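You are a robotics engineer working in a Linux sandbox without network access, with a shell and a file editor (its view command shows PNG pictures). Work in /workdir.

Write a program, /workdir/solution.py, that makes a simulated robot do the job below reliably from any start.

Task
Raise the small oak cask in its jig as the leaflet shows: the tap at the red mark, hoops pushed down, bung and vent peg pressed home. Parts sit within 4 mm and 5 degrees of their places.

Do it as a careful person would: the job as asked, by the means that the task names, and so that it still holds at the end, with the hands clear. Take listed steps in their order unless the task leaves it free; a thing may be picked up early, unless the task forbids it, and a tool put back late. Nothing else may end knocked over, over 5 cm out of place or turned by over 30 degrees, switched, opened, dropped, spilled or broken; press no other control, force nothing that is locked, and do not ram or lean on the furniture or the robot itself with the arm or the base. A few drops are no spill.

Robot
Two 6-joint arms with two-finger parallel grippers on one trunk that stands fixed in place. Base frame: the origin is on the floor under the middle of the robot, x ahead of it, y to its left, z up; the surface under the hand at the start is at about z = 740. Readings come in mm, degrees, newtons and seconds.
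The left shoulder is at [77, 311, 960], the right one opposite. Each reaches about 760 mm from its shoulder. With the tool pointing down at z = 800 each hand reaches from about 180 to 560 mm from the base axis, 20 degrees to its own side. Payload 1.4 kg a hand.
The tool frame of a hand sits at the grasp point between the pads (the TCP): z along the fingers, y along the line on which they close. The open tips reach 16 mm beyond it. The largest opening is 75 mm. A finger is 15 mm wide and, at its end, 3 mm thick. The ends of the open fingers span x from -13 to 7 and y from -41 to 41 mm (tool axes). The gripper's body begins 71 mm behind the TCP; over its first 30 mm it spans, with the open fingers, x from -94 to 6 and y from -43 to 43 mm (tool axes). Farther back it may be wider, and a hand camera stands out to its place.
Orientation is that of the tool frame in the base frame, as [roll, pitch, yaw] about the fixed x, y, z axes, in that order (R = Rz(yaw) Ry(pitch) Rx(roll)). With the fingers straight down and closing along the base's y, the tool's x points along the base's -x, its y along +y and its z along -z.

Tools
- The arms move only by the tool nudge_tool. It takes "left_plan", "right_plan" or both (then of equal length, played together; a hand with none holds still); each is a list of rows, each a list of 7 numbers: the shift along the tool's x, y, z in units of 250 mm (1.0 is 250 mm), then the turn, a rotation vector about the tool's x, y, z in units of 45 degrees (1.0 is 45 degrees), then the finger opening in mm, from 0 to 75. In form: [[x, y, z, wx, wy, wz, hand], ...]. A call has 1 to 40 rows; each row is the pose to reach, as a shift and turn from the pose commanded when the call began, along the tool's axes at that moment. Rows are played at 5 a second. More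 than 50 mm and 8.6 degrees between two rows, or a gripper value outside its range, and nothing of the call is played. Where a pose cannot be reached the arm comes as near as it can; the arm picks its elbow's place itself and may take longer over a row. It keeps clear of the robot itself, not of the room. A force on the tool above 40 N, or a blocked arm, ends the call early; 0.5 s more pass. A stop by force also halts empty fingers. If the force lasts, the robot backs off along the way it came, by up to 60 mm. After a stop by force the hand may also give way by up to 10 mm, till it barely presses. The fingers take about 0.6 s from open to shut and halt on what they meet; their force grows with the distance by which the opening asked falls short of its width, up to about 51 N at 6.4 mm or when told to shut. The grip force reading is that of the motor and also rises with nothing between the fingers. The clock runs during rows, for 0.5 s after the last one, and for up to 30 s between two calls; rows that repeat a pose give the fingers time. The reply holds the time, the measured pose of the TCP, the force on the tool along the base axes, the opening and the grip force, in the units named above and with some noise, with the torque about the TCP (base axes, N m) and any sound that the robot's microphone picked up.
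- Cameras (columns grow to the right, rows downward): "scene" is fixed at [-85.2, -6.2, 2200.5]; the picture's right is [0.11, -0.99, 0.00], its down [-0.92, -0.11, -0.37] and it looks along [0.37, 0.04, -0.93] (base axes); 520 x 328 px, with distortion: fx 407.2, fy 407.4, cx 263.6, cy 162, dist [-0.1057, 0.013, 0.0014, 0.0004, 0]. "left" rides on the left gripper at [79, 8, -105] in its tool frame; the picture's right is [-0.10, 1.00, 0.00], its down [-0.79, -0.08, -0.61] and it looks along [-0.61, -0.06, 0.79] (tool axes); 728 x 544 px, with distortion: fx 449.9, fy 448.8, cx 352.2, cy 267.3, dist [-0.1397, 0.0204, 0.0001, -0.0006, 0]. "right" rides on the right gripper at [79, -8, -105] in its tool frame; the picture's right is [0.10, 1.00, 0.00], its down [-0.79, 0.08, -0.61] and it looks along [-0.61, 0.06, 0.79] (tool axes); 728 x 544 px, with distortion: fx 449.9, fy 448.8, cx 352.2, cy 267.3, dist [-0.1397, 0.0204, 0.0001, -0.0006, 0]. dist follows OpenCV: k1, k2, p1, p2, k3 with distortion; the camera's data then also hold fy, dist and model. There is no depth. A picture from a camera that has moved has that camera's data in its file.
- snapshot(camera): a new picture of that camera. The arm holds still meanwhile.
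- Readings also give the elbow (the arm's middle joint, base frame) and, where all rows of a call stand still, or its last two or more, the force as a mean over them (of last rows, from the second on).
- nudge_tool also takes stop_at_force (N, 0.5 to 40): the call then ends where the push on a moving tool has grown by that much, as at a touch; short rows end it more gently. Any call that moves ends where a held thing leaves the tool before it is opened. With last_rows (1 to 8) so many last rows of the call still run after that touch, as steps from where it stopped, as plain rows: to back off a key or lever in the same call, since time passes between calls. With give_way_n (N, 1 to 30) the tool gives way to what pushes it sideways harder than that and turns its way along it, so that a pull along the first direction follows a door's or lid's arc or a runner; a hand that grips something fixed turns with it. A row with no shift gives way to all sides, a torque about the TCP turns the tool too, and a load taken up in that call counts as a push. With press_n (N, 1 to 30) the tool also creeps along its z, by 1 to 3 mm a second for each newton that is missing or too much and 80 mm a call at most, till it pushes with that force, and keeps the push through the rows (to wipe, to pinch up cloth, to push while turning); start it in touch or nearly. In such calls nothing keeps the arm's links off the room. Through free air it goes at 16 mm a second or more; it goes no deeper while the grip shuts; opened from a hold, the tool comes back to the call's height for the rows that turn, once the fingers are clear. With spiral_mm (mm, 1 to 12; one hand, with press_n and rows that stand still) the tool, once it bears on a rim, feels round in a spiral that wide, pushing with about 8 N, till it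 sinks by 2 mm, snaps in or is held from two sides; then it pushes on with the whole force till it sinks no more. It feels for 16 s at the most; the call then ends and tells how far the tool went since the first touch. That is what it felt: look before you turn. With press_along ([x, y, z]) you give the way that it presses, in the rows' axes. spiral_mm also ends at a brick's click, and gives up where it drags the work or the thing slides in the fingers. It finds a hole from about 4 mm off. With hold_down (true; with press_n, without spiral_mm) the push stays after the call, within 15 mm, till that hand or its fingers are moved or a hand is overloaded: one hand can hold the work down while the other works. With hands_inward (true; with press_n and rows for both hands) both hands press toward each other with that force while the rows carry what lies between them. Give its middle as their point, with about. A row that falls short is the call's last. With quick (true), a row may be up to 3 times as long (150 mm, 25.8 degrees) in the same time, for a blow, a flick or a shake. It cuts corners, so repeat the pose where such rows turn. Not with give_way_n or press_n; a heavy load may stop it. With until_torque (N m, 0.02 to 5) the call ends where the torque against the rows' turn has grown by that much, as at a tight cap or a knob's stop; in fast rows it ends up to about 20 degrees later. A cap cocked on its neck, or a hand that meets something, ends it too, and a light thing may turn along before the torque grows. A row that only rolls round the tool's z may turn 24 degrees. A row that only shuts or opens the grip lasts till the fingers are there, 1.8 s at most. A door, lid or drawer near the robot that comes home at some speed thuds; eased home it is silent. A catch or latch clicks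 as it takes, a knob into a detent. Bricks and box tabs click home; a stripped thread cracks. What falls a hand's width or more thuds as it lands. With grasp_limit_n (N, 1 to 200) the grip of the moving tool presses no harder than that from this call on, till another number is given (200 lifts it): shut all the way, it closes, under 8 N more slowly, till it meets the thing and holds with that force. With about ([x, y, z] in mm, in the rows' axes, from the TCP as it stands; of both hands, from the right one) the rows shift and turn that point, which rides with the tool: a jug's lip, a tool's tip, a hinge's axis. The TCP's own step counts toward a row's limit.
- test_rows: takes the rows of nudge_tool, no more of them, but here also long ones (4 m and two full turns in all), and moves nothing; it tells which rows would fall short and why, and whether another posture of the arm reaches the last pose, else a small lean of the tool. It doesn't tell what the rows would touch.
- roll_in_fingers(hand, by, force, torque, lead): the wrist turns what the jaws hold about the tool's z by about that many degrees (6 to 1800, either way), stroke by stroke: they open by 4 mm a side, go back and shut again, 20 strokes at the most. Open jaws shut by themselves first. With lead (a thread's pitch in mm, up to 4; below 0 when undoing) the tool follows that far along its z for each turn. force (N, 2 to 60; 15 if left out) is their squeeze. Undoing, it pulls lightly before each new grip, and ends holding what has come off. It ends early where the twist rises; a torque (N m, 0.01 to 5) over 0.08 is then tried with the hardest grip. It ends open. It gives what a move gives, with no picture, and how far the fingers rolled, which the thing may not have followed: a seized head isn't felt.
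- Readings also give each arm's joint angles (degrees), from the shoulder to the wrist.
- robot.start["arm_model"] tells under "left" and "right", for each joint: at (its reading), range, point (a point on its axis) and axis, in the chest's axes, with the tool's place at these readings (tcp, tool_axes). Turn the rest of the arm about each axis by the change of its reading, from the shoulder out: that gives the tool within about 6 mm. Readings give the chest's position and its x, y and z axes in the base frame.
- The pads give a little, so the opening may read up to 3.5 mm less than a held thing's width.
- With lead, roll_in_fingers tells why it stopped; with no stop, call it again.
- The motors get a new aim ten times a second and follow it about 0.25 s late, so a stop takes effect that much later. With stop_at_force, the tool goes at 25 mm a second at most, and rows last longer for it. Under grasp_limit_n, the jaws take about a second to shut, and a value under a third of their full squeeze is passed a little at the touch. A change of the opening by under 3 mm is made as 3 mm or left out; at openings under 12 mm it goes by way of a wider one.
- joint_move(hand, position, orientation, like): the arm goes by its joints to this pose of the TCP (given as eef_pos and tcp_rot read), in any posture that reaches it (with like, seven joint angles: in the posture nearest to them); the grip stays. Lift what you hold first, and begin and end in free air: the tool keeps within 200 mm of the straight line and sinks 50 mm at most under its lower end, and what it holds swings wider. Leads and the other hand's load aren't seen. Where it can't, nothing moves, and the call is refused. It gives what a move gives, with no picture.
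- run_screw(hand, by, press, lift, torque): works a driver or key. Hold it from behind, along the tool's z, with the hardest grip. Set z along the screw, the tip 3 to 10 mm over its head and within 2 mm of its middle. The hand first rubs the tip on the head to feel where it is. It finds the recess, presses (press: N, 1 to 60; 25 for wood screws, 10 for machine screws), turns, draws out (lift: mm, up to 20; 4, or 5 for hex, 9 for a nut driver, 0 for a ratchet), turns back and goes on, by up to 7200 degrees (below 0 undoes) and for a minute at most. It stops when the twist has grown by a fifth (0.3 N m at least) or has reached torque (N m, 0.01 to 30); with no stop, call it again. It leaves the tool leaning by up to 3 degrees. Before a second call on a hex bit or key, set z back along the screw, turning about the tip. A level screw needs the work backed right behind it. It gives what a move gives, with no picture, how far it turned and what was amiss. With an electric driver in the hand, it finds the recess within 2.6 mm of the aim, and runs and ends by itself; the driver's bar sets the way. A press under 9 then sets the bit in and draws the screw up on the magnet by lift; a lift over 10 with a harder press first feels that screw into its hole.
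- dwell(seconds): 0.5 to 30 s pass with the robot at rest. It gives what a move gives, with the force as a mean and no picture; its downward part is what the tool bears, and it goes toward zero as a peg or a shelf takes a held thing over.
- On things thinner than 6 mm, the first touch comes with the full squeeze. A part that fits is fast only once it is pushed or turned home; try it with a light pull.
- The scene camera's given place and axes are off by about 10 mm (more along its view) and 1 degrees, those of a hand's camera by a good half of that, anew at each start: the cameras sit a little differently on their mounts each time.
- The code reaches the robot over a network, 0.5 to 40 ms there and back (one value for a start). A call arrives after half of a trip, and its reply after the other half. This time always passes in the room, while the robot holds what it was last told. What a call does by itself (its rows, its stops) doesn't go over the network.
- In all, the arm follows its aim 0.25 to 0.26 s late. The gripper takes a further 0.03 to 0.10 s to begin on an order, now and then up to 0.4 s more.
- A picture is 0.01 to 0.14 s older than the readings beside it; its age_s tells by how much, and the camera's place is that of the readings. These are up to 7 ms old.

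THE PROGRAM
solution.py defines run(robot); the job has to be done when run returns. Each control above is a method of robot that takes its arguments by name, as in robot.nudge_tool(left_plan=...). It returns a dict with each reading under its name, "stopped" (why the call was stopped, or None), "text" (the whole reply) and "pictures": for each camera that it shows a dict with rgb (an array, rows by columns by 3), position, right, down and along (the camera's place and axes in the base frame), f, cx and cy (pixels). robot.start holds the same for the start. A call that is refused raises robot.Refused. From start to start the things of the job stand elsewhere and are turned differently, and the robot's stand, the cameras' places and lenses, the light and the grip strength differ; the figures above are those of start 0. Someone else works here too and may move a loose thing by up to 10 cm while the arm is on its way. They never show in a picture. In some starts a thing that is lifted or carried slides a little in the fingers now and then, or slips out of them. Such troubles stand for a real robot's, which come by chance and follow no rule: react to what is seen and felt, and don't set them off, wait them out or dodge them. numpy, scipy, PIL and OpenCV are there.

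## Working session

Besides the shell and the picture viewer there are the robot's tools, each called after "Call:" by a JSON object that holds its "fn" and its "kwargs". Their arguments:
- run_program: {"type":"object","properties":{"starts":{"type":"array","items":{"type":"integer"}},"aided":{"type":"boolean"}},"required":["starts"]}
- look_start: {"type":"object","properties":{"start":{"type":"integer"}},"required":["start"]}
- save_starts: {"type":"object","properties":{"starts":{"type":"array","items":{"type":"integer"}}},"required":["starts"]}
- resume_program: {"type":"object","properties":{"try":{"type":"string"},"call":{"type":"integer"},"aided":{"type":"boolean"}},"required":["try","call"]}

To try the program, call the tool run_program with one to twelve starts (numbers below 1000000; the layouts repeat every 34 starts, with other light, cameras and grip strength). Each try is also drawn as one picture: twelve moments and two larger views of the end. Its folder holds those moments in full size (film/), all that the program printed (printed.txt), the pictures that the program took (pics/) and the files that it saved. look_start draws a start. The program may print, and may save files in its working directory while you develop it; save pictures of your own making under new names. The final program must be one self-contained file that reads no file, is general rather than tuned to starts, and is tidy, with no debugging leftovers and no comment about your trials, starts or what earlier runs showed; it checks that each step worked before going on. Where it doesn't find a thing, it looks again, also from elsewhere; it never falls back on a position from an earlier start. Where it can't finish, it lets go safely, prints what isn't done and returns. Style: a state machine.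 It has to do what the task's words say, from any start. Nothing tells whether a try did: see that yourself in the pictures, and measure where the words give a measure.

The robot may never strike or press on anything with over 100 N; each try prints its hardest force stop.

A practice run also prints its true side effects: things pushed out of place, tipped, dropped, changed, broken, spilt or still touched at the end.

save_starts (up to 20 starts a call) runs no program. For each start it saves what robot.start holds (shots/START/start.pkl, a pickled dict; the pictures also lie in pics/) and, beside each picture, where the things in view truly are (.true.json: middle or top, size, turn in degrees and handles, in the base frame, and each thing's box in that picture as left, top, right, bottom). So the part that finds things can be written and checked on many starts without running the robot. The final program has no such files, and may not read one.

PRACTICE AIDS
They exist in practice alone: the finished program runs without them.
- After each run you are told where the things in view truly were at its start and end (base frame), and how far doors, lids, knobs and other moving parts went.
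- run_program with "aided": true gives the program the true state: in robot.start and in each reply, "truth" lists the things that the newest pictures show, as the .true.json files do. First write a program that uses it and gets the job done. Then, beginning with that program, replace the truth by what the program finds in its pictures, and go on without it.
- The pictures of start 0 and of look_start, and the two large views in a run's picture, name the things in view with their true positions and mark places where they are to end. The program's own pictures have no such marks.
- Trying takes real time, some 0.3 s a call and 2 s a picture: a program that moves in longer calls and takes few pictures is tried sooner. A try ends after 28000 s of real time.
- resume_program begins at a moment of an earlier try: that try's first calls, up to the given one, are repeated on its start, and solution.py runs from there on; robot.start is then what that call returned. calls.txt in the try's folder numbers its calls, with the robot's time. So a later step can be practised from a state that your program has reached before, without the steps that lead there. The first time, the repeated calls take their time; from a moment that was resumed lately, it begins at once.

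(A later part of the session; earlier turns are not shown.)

```bash
cd /workdir/dev; cat src/65_find.py src/67_survey.py src/70_grasp.py
```

```text
# ---------------------------------------------------------------- finding things

WHOLE_TABLE = (540.0, 40.0), (330.0, 600.0)


def refine(cell, views, body, sigma, riders=(), pivot=np.eye(4)):
    """Fits a body, with all that rides on it, to the three views that show it best. Returns how well it fits."""
    group = [body, *riders]
    points = apply(body.pose, body.shape.skin())

    def scene(view):
        return [other for other in cell.scene(view) if other not in group] + group

    def merit(view, shown):
        return -shown / norm(view.pose[:3, 3] - body.pose[:3, 3])

    views = sorted(views, key=lambda view: merit(view, view.shows(points)[1].mean()))[:6]
    if len(views) > 3:
        views = sorted(views, key=lambda view: merit(view, expect(view, body, scene(view)).firm.sum()))[:3]
    loose = Loose(body, sigma, pivot, riders)
    cameras = [Loose(view, [1.5, 1.5, 1.5, 0.3, 0.3, 0.3]) for view in views] if len(views) > 1 else []
    results = fit(views, group, scene, [loose, *cameras], [loose])
    for camera in cameras:
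        camera.set(np.zeros(6))
    result = results[body]
    result.riders = [results[rider].share for rider in riders]
    return result


def seen(result, least=0.62):
    return result.share > least and result.count > 10


def vacant(cell, body, skip=()):
    """Whether a body is clear of all that is known."""
    points = apply(body.pose, 0.8 * body.shape.skin() * [1, 1, 0.5] + body.shape.middle * [0.2, 0.2, 0.5])
    return all(other.shape.distance(apply(inv(other.pose), points), np.zeros(len(points))).min() > -4
               and norm(other.pose[:3, 3] - body.pose[:3, 3]) > 15
               for other in cell.bodies.values() if other is not body and other not in skip)


def find_rack(cell, views, name, region=WHOLE_TABLE):
    """Adds a rack that is not known yet, and the staves that stand in it."""
    for at, _ in candidates(views, RACK, np.arange(-180, 0, 4), *region, 12, step=4.0):
        if not vacant(cell, Body(name, RACK, at)):
            continue
        trials = []
        for flip in (0, 180):
            rack = Body(name, RACK, at @ shift(*RACK.middle[:2], 0) @ turn(2, flip) @ shift(*-RACK.middle[:2], 0))
            staves = [Body(f"{name} stave {k}", STAVE, rack.pose @ socket, rack) for k, socket in enumerate(SOCKETS)]
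            result = refine(cell, views, rack, [6, 6, 0.3, 0.08, 0.08, 2.5], staves)
            trials.append((result.share + np.mean(result.riders), result, rack, staves))
        _, result, rack, staves = max(trials, key=lambda trial: trial[0])
        if seen(result) and np.median(result.riders) > 0.4 and vacant(cell, rack):
            cell.bodies.update({body.name: body for body in (rack, *staves)})
            return True
    return False


def find_tap(cell, views):
    """Marks the stave that shows brass on its round face."""
    def brass(stave):
        spots = apply(stave.pose, np.stack(grid([74, 82], [-3, 3], [40, 46]), -1))
        facing = [view for view in views if apply(inv(stave.pose), view.pose[:3, 3])[0] > 90]
        shown = [(view, *view.shows(spots)) for view in facing]
        return np.mean([view.chance([KIND["brass"]], pixels[None]).mean() for view, pixels, ok in shown if ok.all()] or [0])

    stave = max(cell.staves(), key=brass, default=None)
    if stave is None or brass(stave) < 0.25:
        return False
    stave.shape = TAP_STAVE
    return True


def find_flat(cell, views, name, shape, region=WHOLE_TABLE):
    """Adds a hoop or a lid that lies on the table, or moves it to where it lies now."""
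    with cell.without(cell.bodies.get(name)):
        for at, _ in candidates(views, shape, [0], *region, 6):
            trial = Body(name, shape, at)
            if vacant(cell, trial) and identify(cell, views, trial):
                break
        else:
            return False
    cell.bodies.setdefault(name, trial).pose = trial.pose
    return True


def identify(cell, views, body):
    """Fits a flat part near its supposed pose. The two lids differ only in their inner edges."""
    result = refine(cell, views, body, [6, 6, 0.5, 0.3, 0.3, 12 * (body.shape is BOTTOM)])
    if body.shape is BOTTOM and seen(result):
        turned = [Body(body.name, BOTTOM, body.pose @ turn(2, 36 * k)) for k in range(5)]
        fits = [(refine(cell, views, each, [0.7, 0.7, 0.3, 0.2, 0.2, 1]), each.pose) for each in turned]
        result, body.pose = max(fits, key=lambda pair: pair[0].faint)
    return seen(result) and (result.faint > 0.62 or body.shape not in (BOTTOM, HEAD))


def find_tray(cell, views, region=WHOLE_TABLE):
    """Adds the tray with the bung and the vent peg in it."""
    for spot, _ in candidates(views, BUNG, [0], *region, 3, z=TRAY_SEATS["bung"][2, 3]):
        for at, _ in candidates(views, TRAY, np.arange(-180, 0, 10), spot[:2, 3], (45, 45), 2):
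            yaw = heading(at[:, 0]) + 180 * (apply(inv(at), spot[:3, 3])[0] > 0)
            tray = Body("tray", TRAY, spot @ turn(2, yaw) @ inv(TRAY_SEATS["bung"]))
            riders = [Body(name, shape, tray.pose @ TRAY_SEATS[name], tray) for name, shape in (("bung", BUNG), ("peg", PEG))]
            result = refine(cell, views, tray, [4, 4, 0.5, 0.3, 0.3, 10], riders)
            if seen(result) and result.riders[0] > 0.5:
                cell.bodies.update({body.name: body for body in (tray, *riders)})
                return True
    return False


def find_leaflet(cell, views):
    """Puts the leaflet's fence at the near edge of the wide white patch beyond the jig."""
    x, y = np.arange(cell.bodies["jig"].pose[0, 3] + 110, 1000, 4), np.arange(-450, 650, 10)
    white = ndimage.binary_opening(mosaic(views, x, y, 0, [KIND["unknown"]])[0][0] > 0.4, np.ones((3, 8)))
    wide = np.flatnonzero(white.sum(1) > 18)
    if len(wide):
        span = y[white[wide[0]:wide[0] + 5].any(0)]
        cell.leaflet.shape = Shape().box(0, 200, span[0] - 15, span[-1] + 15, -20, 330, "unknown", False)
        cell.leaflet.pose = on_table(x[wide[0]] - 6, 0) @ turn(1, 12)


FLAT_PARTS = {"first iron hoop": IRON, "second iron hoop": IRON, "copper hoop": COPPER, "bottom": BOTTOM, "head": HEAD}
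SWEEPS = [{"left": [(430, 400), (660, 420), (660, 120), (500, 90)], "right": [(440, -380), (660, -250), (400, -130), (600, -30)]},
          {"left": [(350, 250), (550, 520), (750, 450), (700, 250), (720, 30)],
           "right": [(330, 0), (350, -300), (520, -470), (720, -330), (700, -100)]}]


def look_down(cell, arm, spot, distance=(300, 420)):
    """A picture of a spot on the table from as steeply above as the arm can get; None if it cannot."""
    target = np.r_[spot[:2], TABLE + 10]
    arm.local = np.eye(4)
    options = cell.viewpoints(arm, target, distance, (35, 88))
    options = options[arm.gaps(options) > 20] if len(options) else options
    if not len(options):
        return None
    steep = unit((arm.tool(options) @ arm.calibration.mount())[:, :3, 3] - target)[:, 2]
    clear = cell.visible(arm, options, target + ring(35, 0, 6), []).mean(1)
    try:
        arm.travel(options[np.argmax(steep + clear - np.abs(options[:, 4:]).sum(1) / 300)], 75)
    except NoWay:
        return None
    return cell.look(arm)


def find_all(cell, views):
    """Adds what is not known yet, and returns the names of what is still missing."""
    cell.renew(views)
    missing = [name for name in ("first rack", "second rack") if name not in cell.bodies and not find_rack(cell, views, name)]
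    if not any(stave.shape is TAP_STAVE for stave in cell.staves()) and not find_tap(cell, views):
        missing.append("tap stave")
    missing += [name for name, shape in FLAT_PARTS.items() if name not in cell.bodies and not find_flat(cell, views, name, shape)]
    if "tray" not in cell.bodies and not find_tray(cell, views):
        missing.append("tray")
    return missing


def survey(cell):
    """Sweeps the table with both hand cameras, calibrates the arms on the jig and finds all parts."""
    views = [cell.view_of(arm, cell.robot.start["pictures"][arm.hand]) for arm in cell.arms.values()]
    for view in views:
        cell.sight_fingers(view)
        cell.arms[view.hand].calibration.update(np.eye(4), np.zeros(3))
    for arm in sorted(cell.arms.values(), key=lambda arm: -arm.tool()[2, 3]):
        cell.park(arm)
    missing = ["jig"]
    for sweep in SWEEPS:
        for arm in cell.arms.values():
            views += filter(None, (look_down(cell, arm, spot) for spot in sweep[arm.hand]))
            if "jig" not in cell.bodies:
                at = next((at for at in map(cell.sight_jig, views[:-5:-1]) if at is not None), None)
                if at is not None:
                    cell.add("jig", JIG, at)
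            if "jig" in cell.bodies and len(arm.calibration.sightings) < 4:
                views += cell.calibrate(arm, (280, 380), 6 if cell.jig_free else 4)
                cell.jig_free = False
            cell.park(arm)
        missing = find_all(cell, views) if "jig" in cell.bodies else missing
        if not missing:
            find_leaflet(cell, views)
            cell.fences.remove(cell.unseen)
            return
    raise Trouble("not found: " + ", ".join(missing))


# ---------------------------------------------------------------- choosing grasps

class Pinch:
    """The ways to pinch a part: at spots on its top whose y is the closing line, leaning about that line.

    With a skew the fingers come down turned by so many degrees, and their squeeze turns the part square to them.
    """

    def __init__(self, spots, width, depth, clearance, lift, skews=(0,), cost=0.0, squeeze=200):
        self.width, self.depth, self.lift, self.skews, self.squeeze = width, depth, lift, skews, squeeze
        skew, flip, lean = grid(skews, [0, 180], np.arange(-20, 71, 5))
        ahead = 3.5 * np.clip(lean / 30, -1, 1)
        tools = (shift(0, 0, (5.1 - np.abs(ahead)) * np.abs(np.sin(np.radians(lean))) - depth)
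                 @ turn(2, flip) @ DOWN @ turn(1, -lean) @ shift(-1.2 - ahead, 0, -15.8))
        spots = spots.reshape(-1, 1, 4, 4)
        self.poses, self.holds = [(spots @ each).reshape(-1, 4, 4) for each in (turn(2, skew) @ tools, tools)]
        self.costs = np.resize((lean / 35) ** 2 + (skew / 35) ** 2, len(self.poses)) + cost
        self.opening = width + 2 * clearance


AROUND = turn(2, np.arange(0, 360, 10))
PINCHES = {
    IRON: Pinch(AROUND @ shift(0, 63.7, 20), 2, 11, 11, 30),
    COPPER: Pinch(AROUND @ shift(0, 68.5, 16), 2, 10, 11, 30),
    BOTTOM: Pinch(shift([-26, -13, 0, 13, 26], 0, 22), 16, 13, 10, 30),
    HEAD: Pinch(AROUND[:18] @ shift(0, 0, 21), 37.5, 12, 10, 30),
    BUNG: Pinch(AROUND[:18] @ shift(0, 0, 28), 29, 10, 9, 30, squeeze=30),
    PEG: Pinch(AROUND[:18] @ shift(0, 0, 36.5), 12, 13, 9, 30),
}
TURNING = Pinch(shift([-15, 0, 15], 0, 22), 16, 12.5, 29.5, 30, np.arange(-60, 61, 10))
BY_FACES = Pinch(shift(57.6, 0, 150) @ turn(2, 90), 8.0, 17.5, 11, 36)
BY_SIDES = Pinch(shift(59.3, 0, 150), 38, 16, 8, 34, cost=1.0)
BY_TIP = Pinch(shift(59.3, 0, 150), 38, 10, 8, 34, cost=5.0)
STAVE_PINCHES = BY_FACES, BY_SIDES, BY_TIP
RELEASE = 9.0


def raised(T, lift):
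    """A pose moved up by a height, or along a vector."""
    return shift(*(lift if np.ndim(lift) else lift * UP)) @ T


def strain(arm, tools, lift):
    """Postures for tool poses and for the same poses lifted, and a cost that grows toward the joints' limits."""
    q, room = arm.calibration.solve(np.stack([tools, raised(tools, lift)]))
    room = np.minimum(room, (q[..., 2] - 12) / 3).min(0)
    return q, np.where(room > 3.5, 7 / np.maximum(room, 1), np.inf)


def nearness(gap, least):
    return np.where(gap > least, 2 / np.maximum(gap, 0.5), np.inf)


def rate(arm, tools, width, lift, skip=(), least=1.5):
    """What each tool pose costs an arm that comes from above; endless where it cannot be taken."""
    q, cost = strain(arm, tools, lift)
    able = np.isfinite(cost)
    if able.any():
        with arm.unbiased():
            gap = arm.gaps(q[:, able], width, (*skip, arm.cell.other(arm)), loaded=False).min(0)
        cost[able] += nearness(gap, least)
    return cost


def cheapest(arm, body, pinch, holds, costs, targets):
    """The least total cost over holds and targets, with the index of each.

    The copper hoop is best held across from the tap, where the inner finger has room.
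    """
    tools = targets[:, None] @ holds
    costs = costs + np.zeros(tools.shape[:2])
    if body.shape is COPPER:
        costs += np.maximum(40 - apply(inv(arm.cell.bodies["jig"].pose), tools[..., :3, 3])[..., 0], 0) / 8
    bound = strain(arm, tools, pinch.lift)[1] + costs
    order = np.argsort(bound, axis=None)[:np.isfinite(bound).sum()]
    for first in range(0, len(order), 200):
        target, hold = np.unravel_index(order[first:first + 200], bound.shape)
        total = costs[target, hold] + rate(arm, tools[target, hold], pinch.width + RELEASE, pinch.lift, [body], 0.3)
        if np.isfinite(total).any():
            return total.min(), hold[total.argmin()], target[total.argmin()]
    return np.inf, None, None


def grasp_costs(arm, body, pinch):
    """What each way of pinching a body costs; the fingers may touch the body itself."""
    return rate(arm, body.pose @ pinch.poses, pinch.opening, pinch.lift, [body] * (body.shape in (BOTTOM, HEAD))) + pinch.costs


def plan_move(cell, body, pinch, targets):
    """The cheapest arm, grasp and target for moving a body; None if there is none."""
    moves = []
    for arm in cell.arms.values():
        costs = grasp_costs(arm, body, pinch)
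        able = np.flatnonzero(np.isfinite(costs))
        cost, hold, target = cheapest(arm, body, pinch, pinch.holds[able], costs[able], targets)
        if np.isfinite(cost):
            moves.append(SimpleNamespace(arm=arm, body=body, pinch=pinch, grasp=pinch.poses[able[hold]],
                                         hold=pinch.holds[able[hold]], target=targets[target], cost=cost))
    return min(moves, key=lambda move: move.cost, default=None)


def plan_turn(cell, body, targets):
    """The cheapest skewed squeeze after which the bottom can be moved to a target; None if there is none."""
    moves = []
    for arm in cell.arms.values():
        costs = grasp_costs(arm, body, TURNING).reshape(3, len(TURNING.skews), -1)
        for j, skew in enumerate(TURNING.skews):
            i, k = np.unravel_index(costs[:, j].argmin(), costs[:, j].shape)
            if skew and np.isfinite(costs[i, j, k]):
                index = np.ravel_multi_index((i, j, k), costs.shape)
                grasp, hold = TURNING.poses[index], TURNING.holds[index]
                with cell.without(body):
                    later = plan_move(cell, Body(body.name, BOTTOM, body.pose @ grasp @ inv(hold)), PINCHES[BOTTOM], targets)
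                if later:
                    moves.append(SimpleNamespace(arm=arm, body=body, pinch=TURNING, grasp=grasp, hold=hold,
                                                 cost=costs[i, j, k] + 2 * later.cost))
    return min(moves, key=lambda move: move.cost, default=None)
```

```bash
cd /workdir/dev; cat src/75_plan.py src/80_handle.py
```

```text
# ---------------------------------------------------------------- the order of the staves

SLOTS = shift(0, 0, 15) @ turn(2, 180 + 36 * np.arange(10))
FOOT = np.array([57.6, 0.0, 0.0])


def approach(before, after):
    """From where, in a slot's frame, a stave comes in past the neighbours that are there."""
    return np.array([(4, 9, 22)[int(before) + int(after)], 8 * (int(before) - int(after)), 30.0])


def slot_of(cell, stave):
    """The slot in which a stave stands, or None."""
    jig = cell.bodies["jig"]
    if stave.stand is not jig or stave not in cell.staves():
        return None
    return int(norm(apply(jig.pose @ SLOTS, [FOOT])[:, 0] - apply(stave.pose, FOOT)).argmin())


def way_in(cell, slot):
    filled = [slot_of(cell, stave) for stave in cell.staves()]
    return approach((slot - 1) % 10 in filled, (slot + 1) % 10 in filled)


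class StavePlanner:
    """Finds in which order, and by which arm and grasp, the staves can be brought to their slots.

    Places are the ten slots and the spots of the staves outside. The cask is taken apart in thought, by a
    beam search; a slot out of direct reach is served by way of a free one, where the grasp is changed.
    Slots remote from the watching arm are best filled before those that would screen them from it.
    """

    def __init__(self, cell):
        standing = {slot_of(cell, stave): stave for stave in cell.staves()}
        slots = cell.bodies["jig"].pose @ SLOTS
        self.places = [standing.get(k) or Body("slot", STAVE, slots[k]) for k in range(10)]
        self.places += [stave for stave in cell.staves() if stave not in self.places]
        self.now = np.array([place.name != "slot" for place in self.places])
        self.ways = [(arm, pinch, k) for arm in cell.arms.values() for pinch in STAVE_PINCHES for k in range(len(pinch.poses))]
        with cell.without(*self.places):
            tables = [self.tables(arm, pinch) for arm in cell.arms.values() for pinch in STAVE_PINCHES]
        self.take, self.put, self.close, self.take_past, self.put_past = map(np.concatenate, zip(*tables))
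        side = np.array([[1 if arm.hand == "left" else -1] for arm, _, _ in self.ways])
        self.remote = np.maximum(0.2 + np.cos(np.radians(heading(slots[:, :, 0]) - 35 * side)), 0)
        self.screen = np.maximum(-0.5 - np.cos(np.radians(heading(slots[:, :, 0]) - 65 * side)), 0)

    def tables(self, arm, pinch):
        """Costs by grasp and place: of taking, putting and closing a gap, and of doing so past each other place."""
        count = len(self.places)
        take, put, close = np.full((3, len(pinch.poses), count), np.inf)
        past = np.zeros((2, len(pinch.poses), count, count))
        for k, place in enumerate(self.places):
            tools, slot = place.pose @ pinch.poses, k < 10
            lift = place.pose[:3, :3] @ approach(0, 0) if slot else pinch.lift * UP
            take[:, k] = rate(arm, tools, pinch.opening, lift) + pinch.costs
            if slot:
                put[:, k] = take[:, k] - pinch.costs
                close[:, k] = strain(arm, tools, place.pose[:3, :3] @ approach(1, 1))[1] + 3
            able = np.isfinite(take[:, k])
            for table, width, least in zip(past, (pinch.opening, pinch.width + RELEASE), (1.5, 0.3)) if able.any() else ():
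                with arm.unbiased():
                    points, radii = arm.spheres(strain(arm, tools[able], lift)[0], width)
                for j, other in enumerate(self.places):
                    if norm(other.pose[:2, 3] - place.pose[:2, 3]) < 350 and (j != k or pinch is not BY_FACES):
                        local = apply(inv(other.pose), points)
                        gap = other.shape.distance(local.reshape(-1, 3), np.resize(radii, local.size // 3))
                        table[able, k, j] = nearness(gap.reshape(local.shape[:-1]).min((0, 2)), least)
        own = np.diagonal(past, axis1=2, axis2=3).copy()
        past[:, :, range(count), range(count)] = 0
        return take + own[0], put + own[1], close, past[0], past[1]

    def undo(self, state, movable, sources):
        """The moves that can have led to a state of the places, each as (cost, way, from, to)."""
        ends, moves = np.flatnonzero(state[:10] & movable[:10]), []
        starts = np.flatnonzero(~state & sources)
        if len(ends) and len(starts):
            closing = state[(ends - 1) % 10] & state[(ends + 1) % 10]
            put = self.put[:, ends] + self.put_past[:, ends][..., state].max(-1) + np.where(closing, self.close[:, ends], 0)
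            put += 7 * self.remote[:, ends] * (self.screen @ state[:10])[:, None] ** 2
            beside = np.where(state, self.take_past[:, starts], 0)
            for i, end in enumerate(ends):
                cost = put[:, i:i + 1] + self.take[:, starts] + np.delete(beside, end, -1).max(-1) + 4
                moves += [(least, way, start, end) for least, way, start in zip(cost.min(0), cost.argmin(0), starts)
                          if np.isfinite(least)]
        return moves

    def first_move(self):
        """The first move of the best plan: for the tap stave until it stands at the mark, then for all the rest."""
        tap = np.array([place.shape is TAP_STAVE for place in self.places])
        slot = np.arange(len(tap)) < 10
        if tap[0]:
            fixed, goal = tap, slot
        else:
            fixed = self.now & ~tap
            goal = fixed | (np.arange(len(tap)) == 0)
        beam, known, best = [(0.0, goal, None)], {goal.tobytes()}, (np.inf, None)
        for _ in range((self.now & ~fixed & ~slot).sum() + 7):
            found = {}
            for spent, state, _ in beam:
                for cost, *move in self.undo(state, ~fixed, (slot | self.now) & ~fixed):
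                    earlier = state.copy()
                    earlier[move[1:]] = True, False
                    key = earlier.tobytes()
                    if (earlier == self.now).all():
                        best = min(best, (spent + cost, move), key=lambda pair: pair[0])
                    elif key not in known and spent + cost < found.get(key, best)[0]:
                        found[key] = spent + cost, earlier, move
            beam = sorted(found.values(), key=lambda item: item[0] + 12 * (self.now & ~item[1]).sum())[:150]
            known.update(state.tobytes() for _, state, _ in beam)
        if best[1] is None:
            raise Trouble("the staves cannot all be brought to their slots")
        way, start, end = best[1]
        arm, pinch, k = self.ways[way]
        return SimpleNamespace(arm=arm, body=self.places[start], pinch=pinch, grasp=pinch.poses[k], hold=pinch.holds[k],
                               slot=int(end), cost=best[0])


# ---------------------------------------------------------------- handling

IN_HAND = np.array([1.3, 1.2, 1.3, 0.5, 1.5, 0.5])
STANDING = np.array([0.5, 1.2, 0.4, 0.5, 1.6, 0.8])


def footing(cell):
    """The jig and what lies at the foot of the cask, as marks for the cameras."""
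    return [body for body in cell.group(cell.bodies["jig"]) if body.pose[2, 3] < TABLE + 40 and body not in cell.staves()]


def offset(target, body, point=(0, 0, 0)):
    """How far a point of a body is from where a target pose has it, in the target's axes."""
    return apply(inv(target) @ body.pose, point) - point


def loose_camera(view, middle, doubt, riders=()):
    return Loose(view, doubt * np.array([1, 1, 0.6, 0.16, 0.16, 0.16]), inv(view.pose) @ shift(*middle), riders)


def align(cell, view, anchors, middle, doubt=3.0):
    """Corrects the pose of a fresh view, and of its arm near a point, against things whose places are known."""
    arm = cell.arms[view.hand]
    if anchors:
        loose = loose_camera(view, middle, doubt, [arm.held] if arm.held else [])
        if not any(seen(result, 0.55) for result in fit([view], anchors, cell.scene, [loose], [loose]).values()):
            loose.set(np.zeros(6))
    arm.local = view.pose @ inv(arm.calibration.tool(view.q) @ arm.calibration.mount())
    return view


def locate(cell, views, anchors, body, sigma, pivot=np.eye(4), doubt=3.0):
    """Fits a body to fresh views, which are aligned with the anchors. Returns whether it was seen.

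    A poor fit is tried again with more freedom. If it stays poor, the body keeps its pose.
    """
    middle, anchors = apply(body.pose, body.shape.middle), [anchor for anchor in anchors if anchor is not body]
    for view in views:
        align(cell, view, anchors, middle, doubt)
    trials = [(0.45, {thing: thing.pose for thing in (body, *views)})]
    for freedom in (1, 3):
        loose = Loose(body, freedom * np.asarray(sigma), pivot)
        cameras = [loose_camera(view, middle, doubt) for view in views if anchors]
        quality = fit(views, [*anchors, body], cell.scene, [loose, *cameras], [loose])[body].overall
        trials.append((quality - 0.03 * (freedom - 1), {thing: thing.pose for thing in (body, *views)}))
        for thing, at in trials[0][1].items():
            thing.pose = at
        if quality > 0.64:
            break
    best = max(trials, key=lambda trial: trial[0])
    for thing, at in best[1].items():
        thing.pose = at
    for view in views:
        align(cell, view, [], middle)
    for arm in cell.arms.values():
        if arm.held is body:
            arm.take(body)
        arm.carry()
    return best is not trials[0]


def sight_held(cell, arm, eyes, anchors, doubt=1.0):
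    """Corrects where an arm's load is, from the cameras of some arms."""
    return locate(cell, [cell.look(eye) for eye in eyes], anchors, arm.held, doubt * IN_HAND, inv(arm.grip) @ shift(0, 0, 10))


def go(cell, arm, posture, opening=None):
    """Travels to a posture; the other arm is parked first if it is in the way."""
    other = cell.other(arm)
    arm.local = np.eye(4)
    if apart(arm.spheres(posture[None]), other.spheres(other.q))[0] < 45:
        cell.park(other)
    try:
        arm.travel(posture, opening)
    except NoWay:
        cell.park(other)
        arm.travel(posture, opening)


def watch(cell, arm, points, skip=(), planned=(), along=np.zeros(3), elevation=(15, 60)):
    """Brings an arm's camera to where it sees the points, clear of the postures planned for the other arm.

    A line of sight that follows the given direction is preferred. If there is no such place, the arm is parked.
    Returns whether it watches.
    """
    other, middle = cell.other(arm), points.mean(0)
    arm.local = np.eye(4)
    for distance in ((180, 300), (280, 430)):
        options = np.r_[[arm.q], cell.viewpoints(arm, middle, distance, elevation, 12000, 170)]
        for posture in planned:
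            options = options[apart(arm.spheres(options), other.spheres(posture)) > 45] if len(options) else options
        if not len(options):
            continue
        gaps, shown = arm.gaps(options), cell.visible(arm, options, points, skip).mean(1)
        sight = (arm.tool(options) @ arm.calibration.mount())[:, :3, 3] - middle
        merit = 8 * shown - norm(sight) / 100 - norm((options - arm.q) * arm.LEVER) / 700
        merit += 0.4 * (options == arm.q).all(1) + np.minimum(gaps, 40) / 30 + np.abs(unit(sight[:, :2]) @ along[:2])
        rise = np.degrees(np.arcsin(unit(sight)[:, 2]))
        able = (gaps > 18) & (shown > 0.2) & (rise > elevation[0] - 5) & (rise < elevation[1] + 5)
        for posture in options[able][np.argsort(-merit[able])[:3]]:
            with suppress(NoWay):
                if (posture != arm.q).any():
                    arm.travel(posture, 75)
                return True
    cell.park(arm)
    return False


def reach_for(cell, move):
    """Brings the open fingers round a part, looking at it twice on the way."""
    arm, body, pinch = move.arm, move.body, move.pinch
    in_jig = body.stand is cell.bodies["jig"]
    anchors = footing(cell) if in_jig else cell.group(body.stand)
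    go(cell, arm, arm.calibration.solve(raised(body.pose @ move.grasp, pinch.lift))[0], pinch.opening)
    for height, doubt in ((pinch.depth + 5, 4.0), (0, 1.5)):
        if body.shape in (STAVE, TAP_STAVE) and anchors:
            sigma, pivot = np.array([1, 1, 0.3, 0.5, 0.7, 1]) * (1 + in_jig * doubt / 4), shift(*FOOT)
        elif anchors:
            sigma, pivot = [1.5, 1.5, 0.5, 0.6, 0.6, 1], np.eye(4)
        else:
            sigma, pivot = doubt * np.array([1, 1, 0.6, 0.16, 0.16, 0.5]), shift(*apply(move.grasp, [0, 0, 10]))
        if not locate(cell, [cell.look(arm)], anchors, body, sigma, pivot, doubt):
            raise Lost(body, f"the {body.name} is not where it was")
        arm.settle(raised(body.pose @ move.grasp, height), 1.5 + height / 8, (0, 0, 12), 2 if height else 3)


def pick(cell, move):
    """Takes a part and lifts it clear."""
    arm, body, pinch = move.arm, move.body, move.pinch
    slot = slot_of(cell, body)
    away = pinch.lift * UP if slot is None else body.pose[:3, :3] @ way_in(cell, slot)
    reach_for(cell, move)
    hold = move.hold
    arm.shut(pinch.width, squeeze=pinch.squeeze)
    if pinch is BY_FACES and not 6 < arm.width < 9.2:
        hold = raised(hold, 3.5 * np.sign(arm.width - 8))
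        arm.set_opening(pinch.opening)
        arm.settle(body.pose @ hold, 1.5, (0, 0, 12), 2)
        arm.shut(pinch.width)
    if not 0.55 * pinch.width < arm.width < pinch.width + 4:
        let_go(arm, pinch)
        raise Lost(body, f"the fingers have missed the {body.name}")
    body.pose, body.stand = arm.tool() @ inv(hold), None
    arm.take(body)
    arm.ease(raised(arm.tool(), 24), fade=0)
    arm.slide(raised(arm.tool(), away - 24 * UP))


def square_up(cell, move):
    """Turns the bottom where it lies, by closing the fingers askew on its bar."""
    arm, body = move.arm, move.body
    reach_for(cell, move)
    arm.shut(16, 17.0)
    turned = arm.tool() @ inv(move.hold)
    body.pose = on_table(*turned[:2, 3], heading(turned[:, 0]), body.pose[2, 3] - TABLE)
    arm.set_opening(40)
    arm.slide(raised(arm.tool(), 30))
    if not locate(cell, [cell.look(arm)], [], body, [6, 6, 1, 0.3, 0.3, 6]):
        raise Lost(body, "the bottom has not turned as meant")


def bring(cell, arm, pinch, targets):
    """Carries the held part to above the best of its targets, and returns that one."""
    index = cheapest(arm, arm.held, pinch, inv(arm.grip)[None], np.zeros(1), targets)[2]
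    if index is None:
        raise Trouble(f"the {arm.held.name} cannot be set down as it is held")
    go(cell, arm, arm.calibration.solve(raised(targets[index], pinch.lift) @ inv(arm.grip))[0])
    return targets[index]


def within_reach(arm, targets, point):
    """The least tip of the held part about one of its points that lets the arm reach all the targets."""
    a, b = grid(*[np.arange(-4, 4.1, 0.5)] * 2)
    tips = shift(*point) @ turn(0, a) @ turn(1, b) @ shift(*-point)
    room = arm.solve(targets[:, None] @ tips @ inv(arm.grip))[1].min(0)
    return tips[np.argmax(np.minimum(room, 5) - 0.7 * np.hypot(a, b))]


def steer(arm, target, point=(0, 0, 0), within=1.0, tries=3):
    """Moves the held part through free air to a pose, with most care for one of its points."""
    arm.settle(target @ inv(arm.grip), within, apply(arm.grip, point), tries)


def bear(arm, target, force, point=(0, 0, 0), fade=2, tremor=1.5):
    """Moves the held part to a pose while one of its points pushes with a force (N, in the pose's axes)."""
    arm.ease(target @ inv(arm.grip), 2.0, target[:3, :3] @ force, apply(arm.grip, point), fade, tremor)


def let_go(arm, pinch):
    """Opens the fingers a little and lifts them off."""
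    arm.take(None)
    arm.ease(arm.tool(), fade=4, tremor=1.2)
    arm.set_opening(pinch.width + RELEASE)
    arm.ease(raised(arm.tool(), pinch.depth + 4), fade=0, tremor=1.5)
    arm.slide(raised(arm.tool(), pinch.lift - pinch.depth - 4))
```

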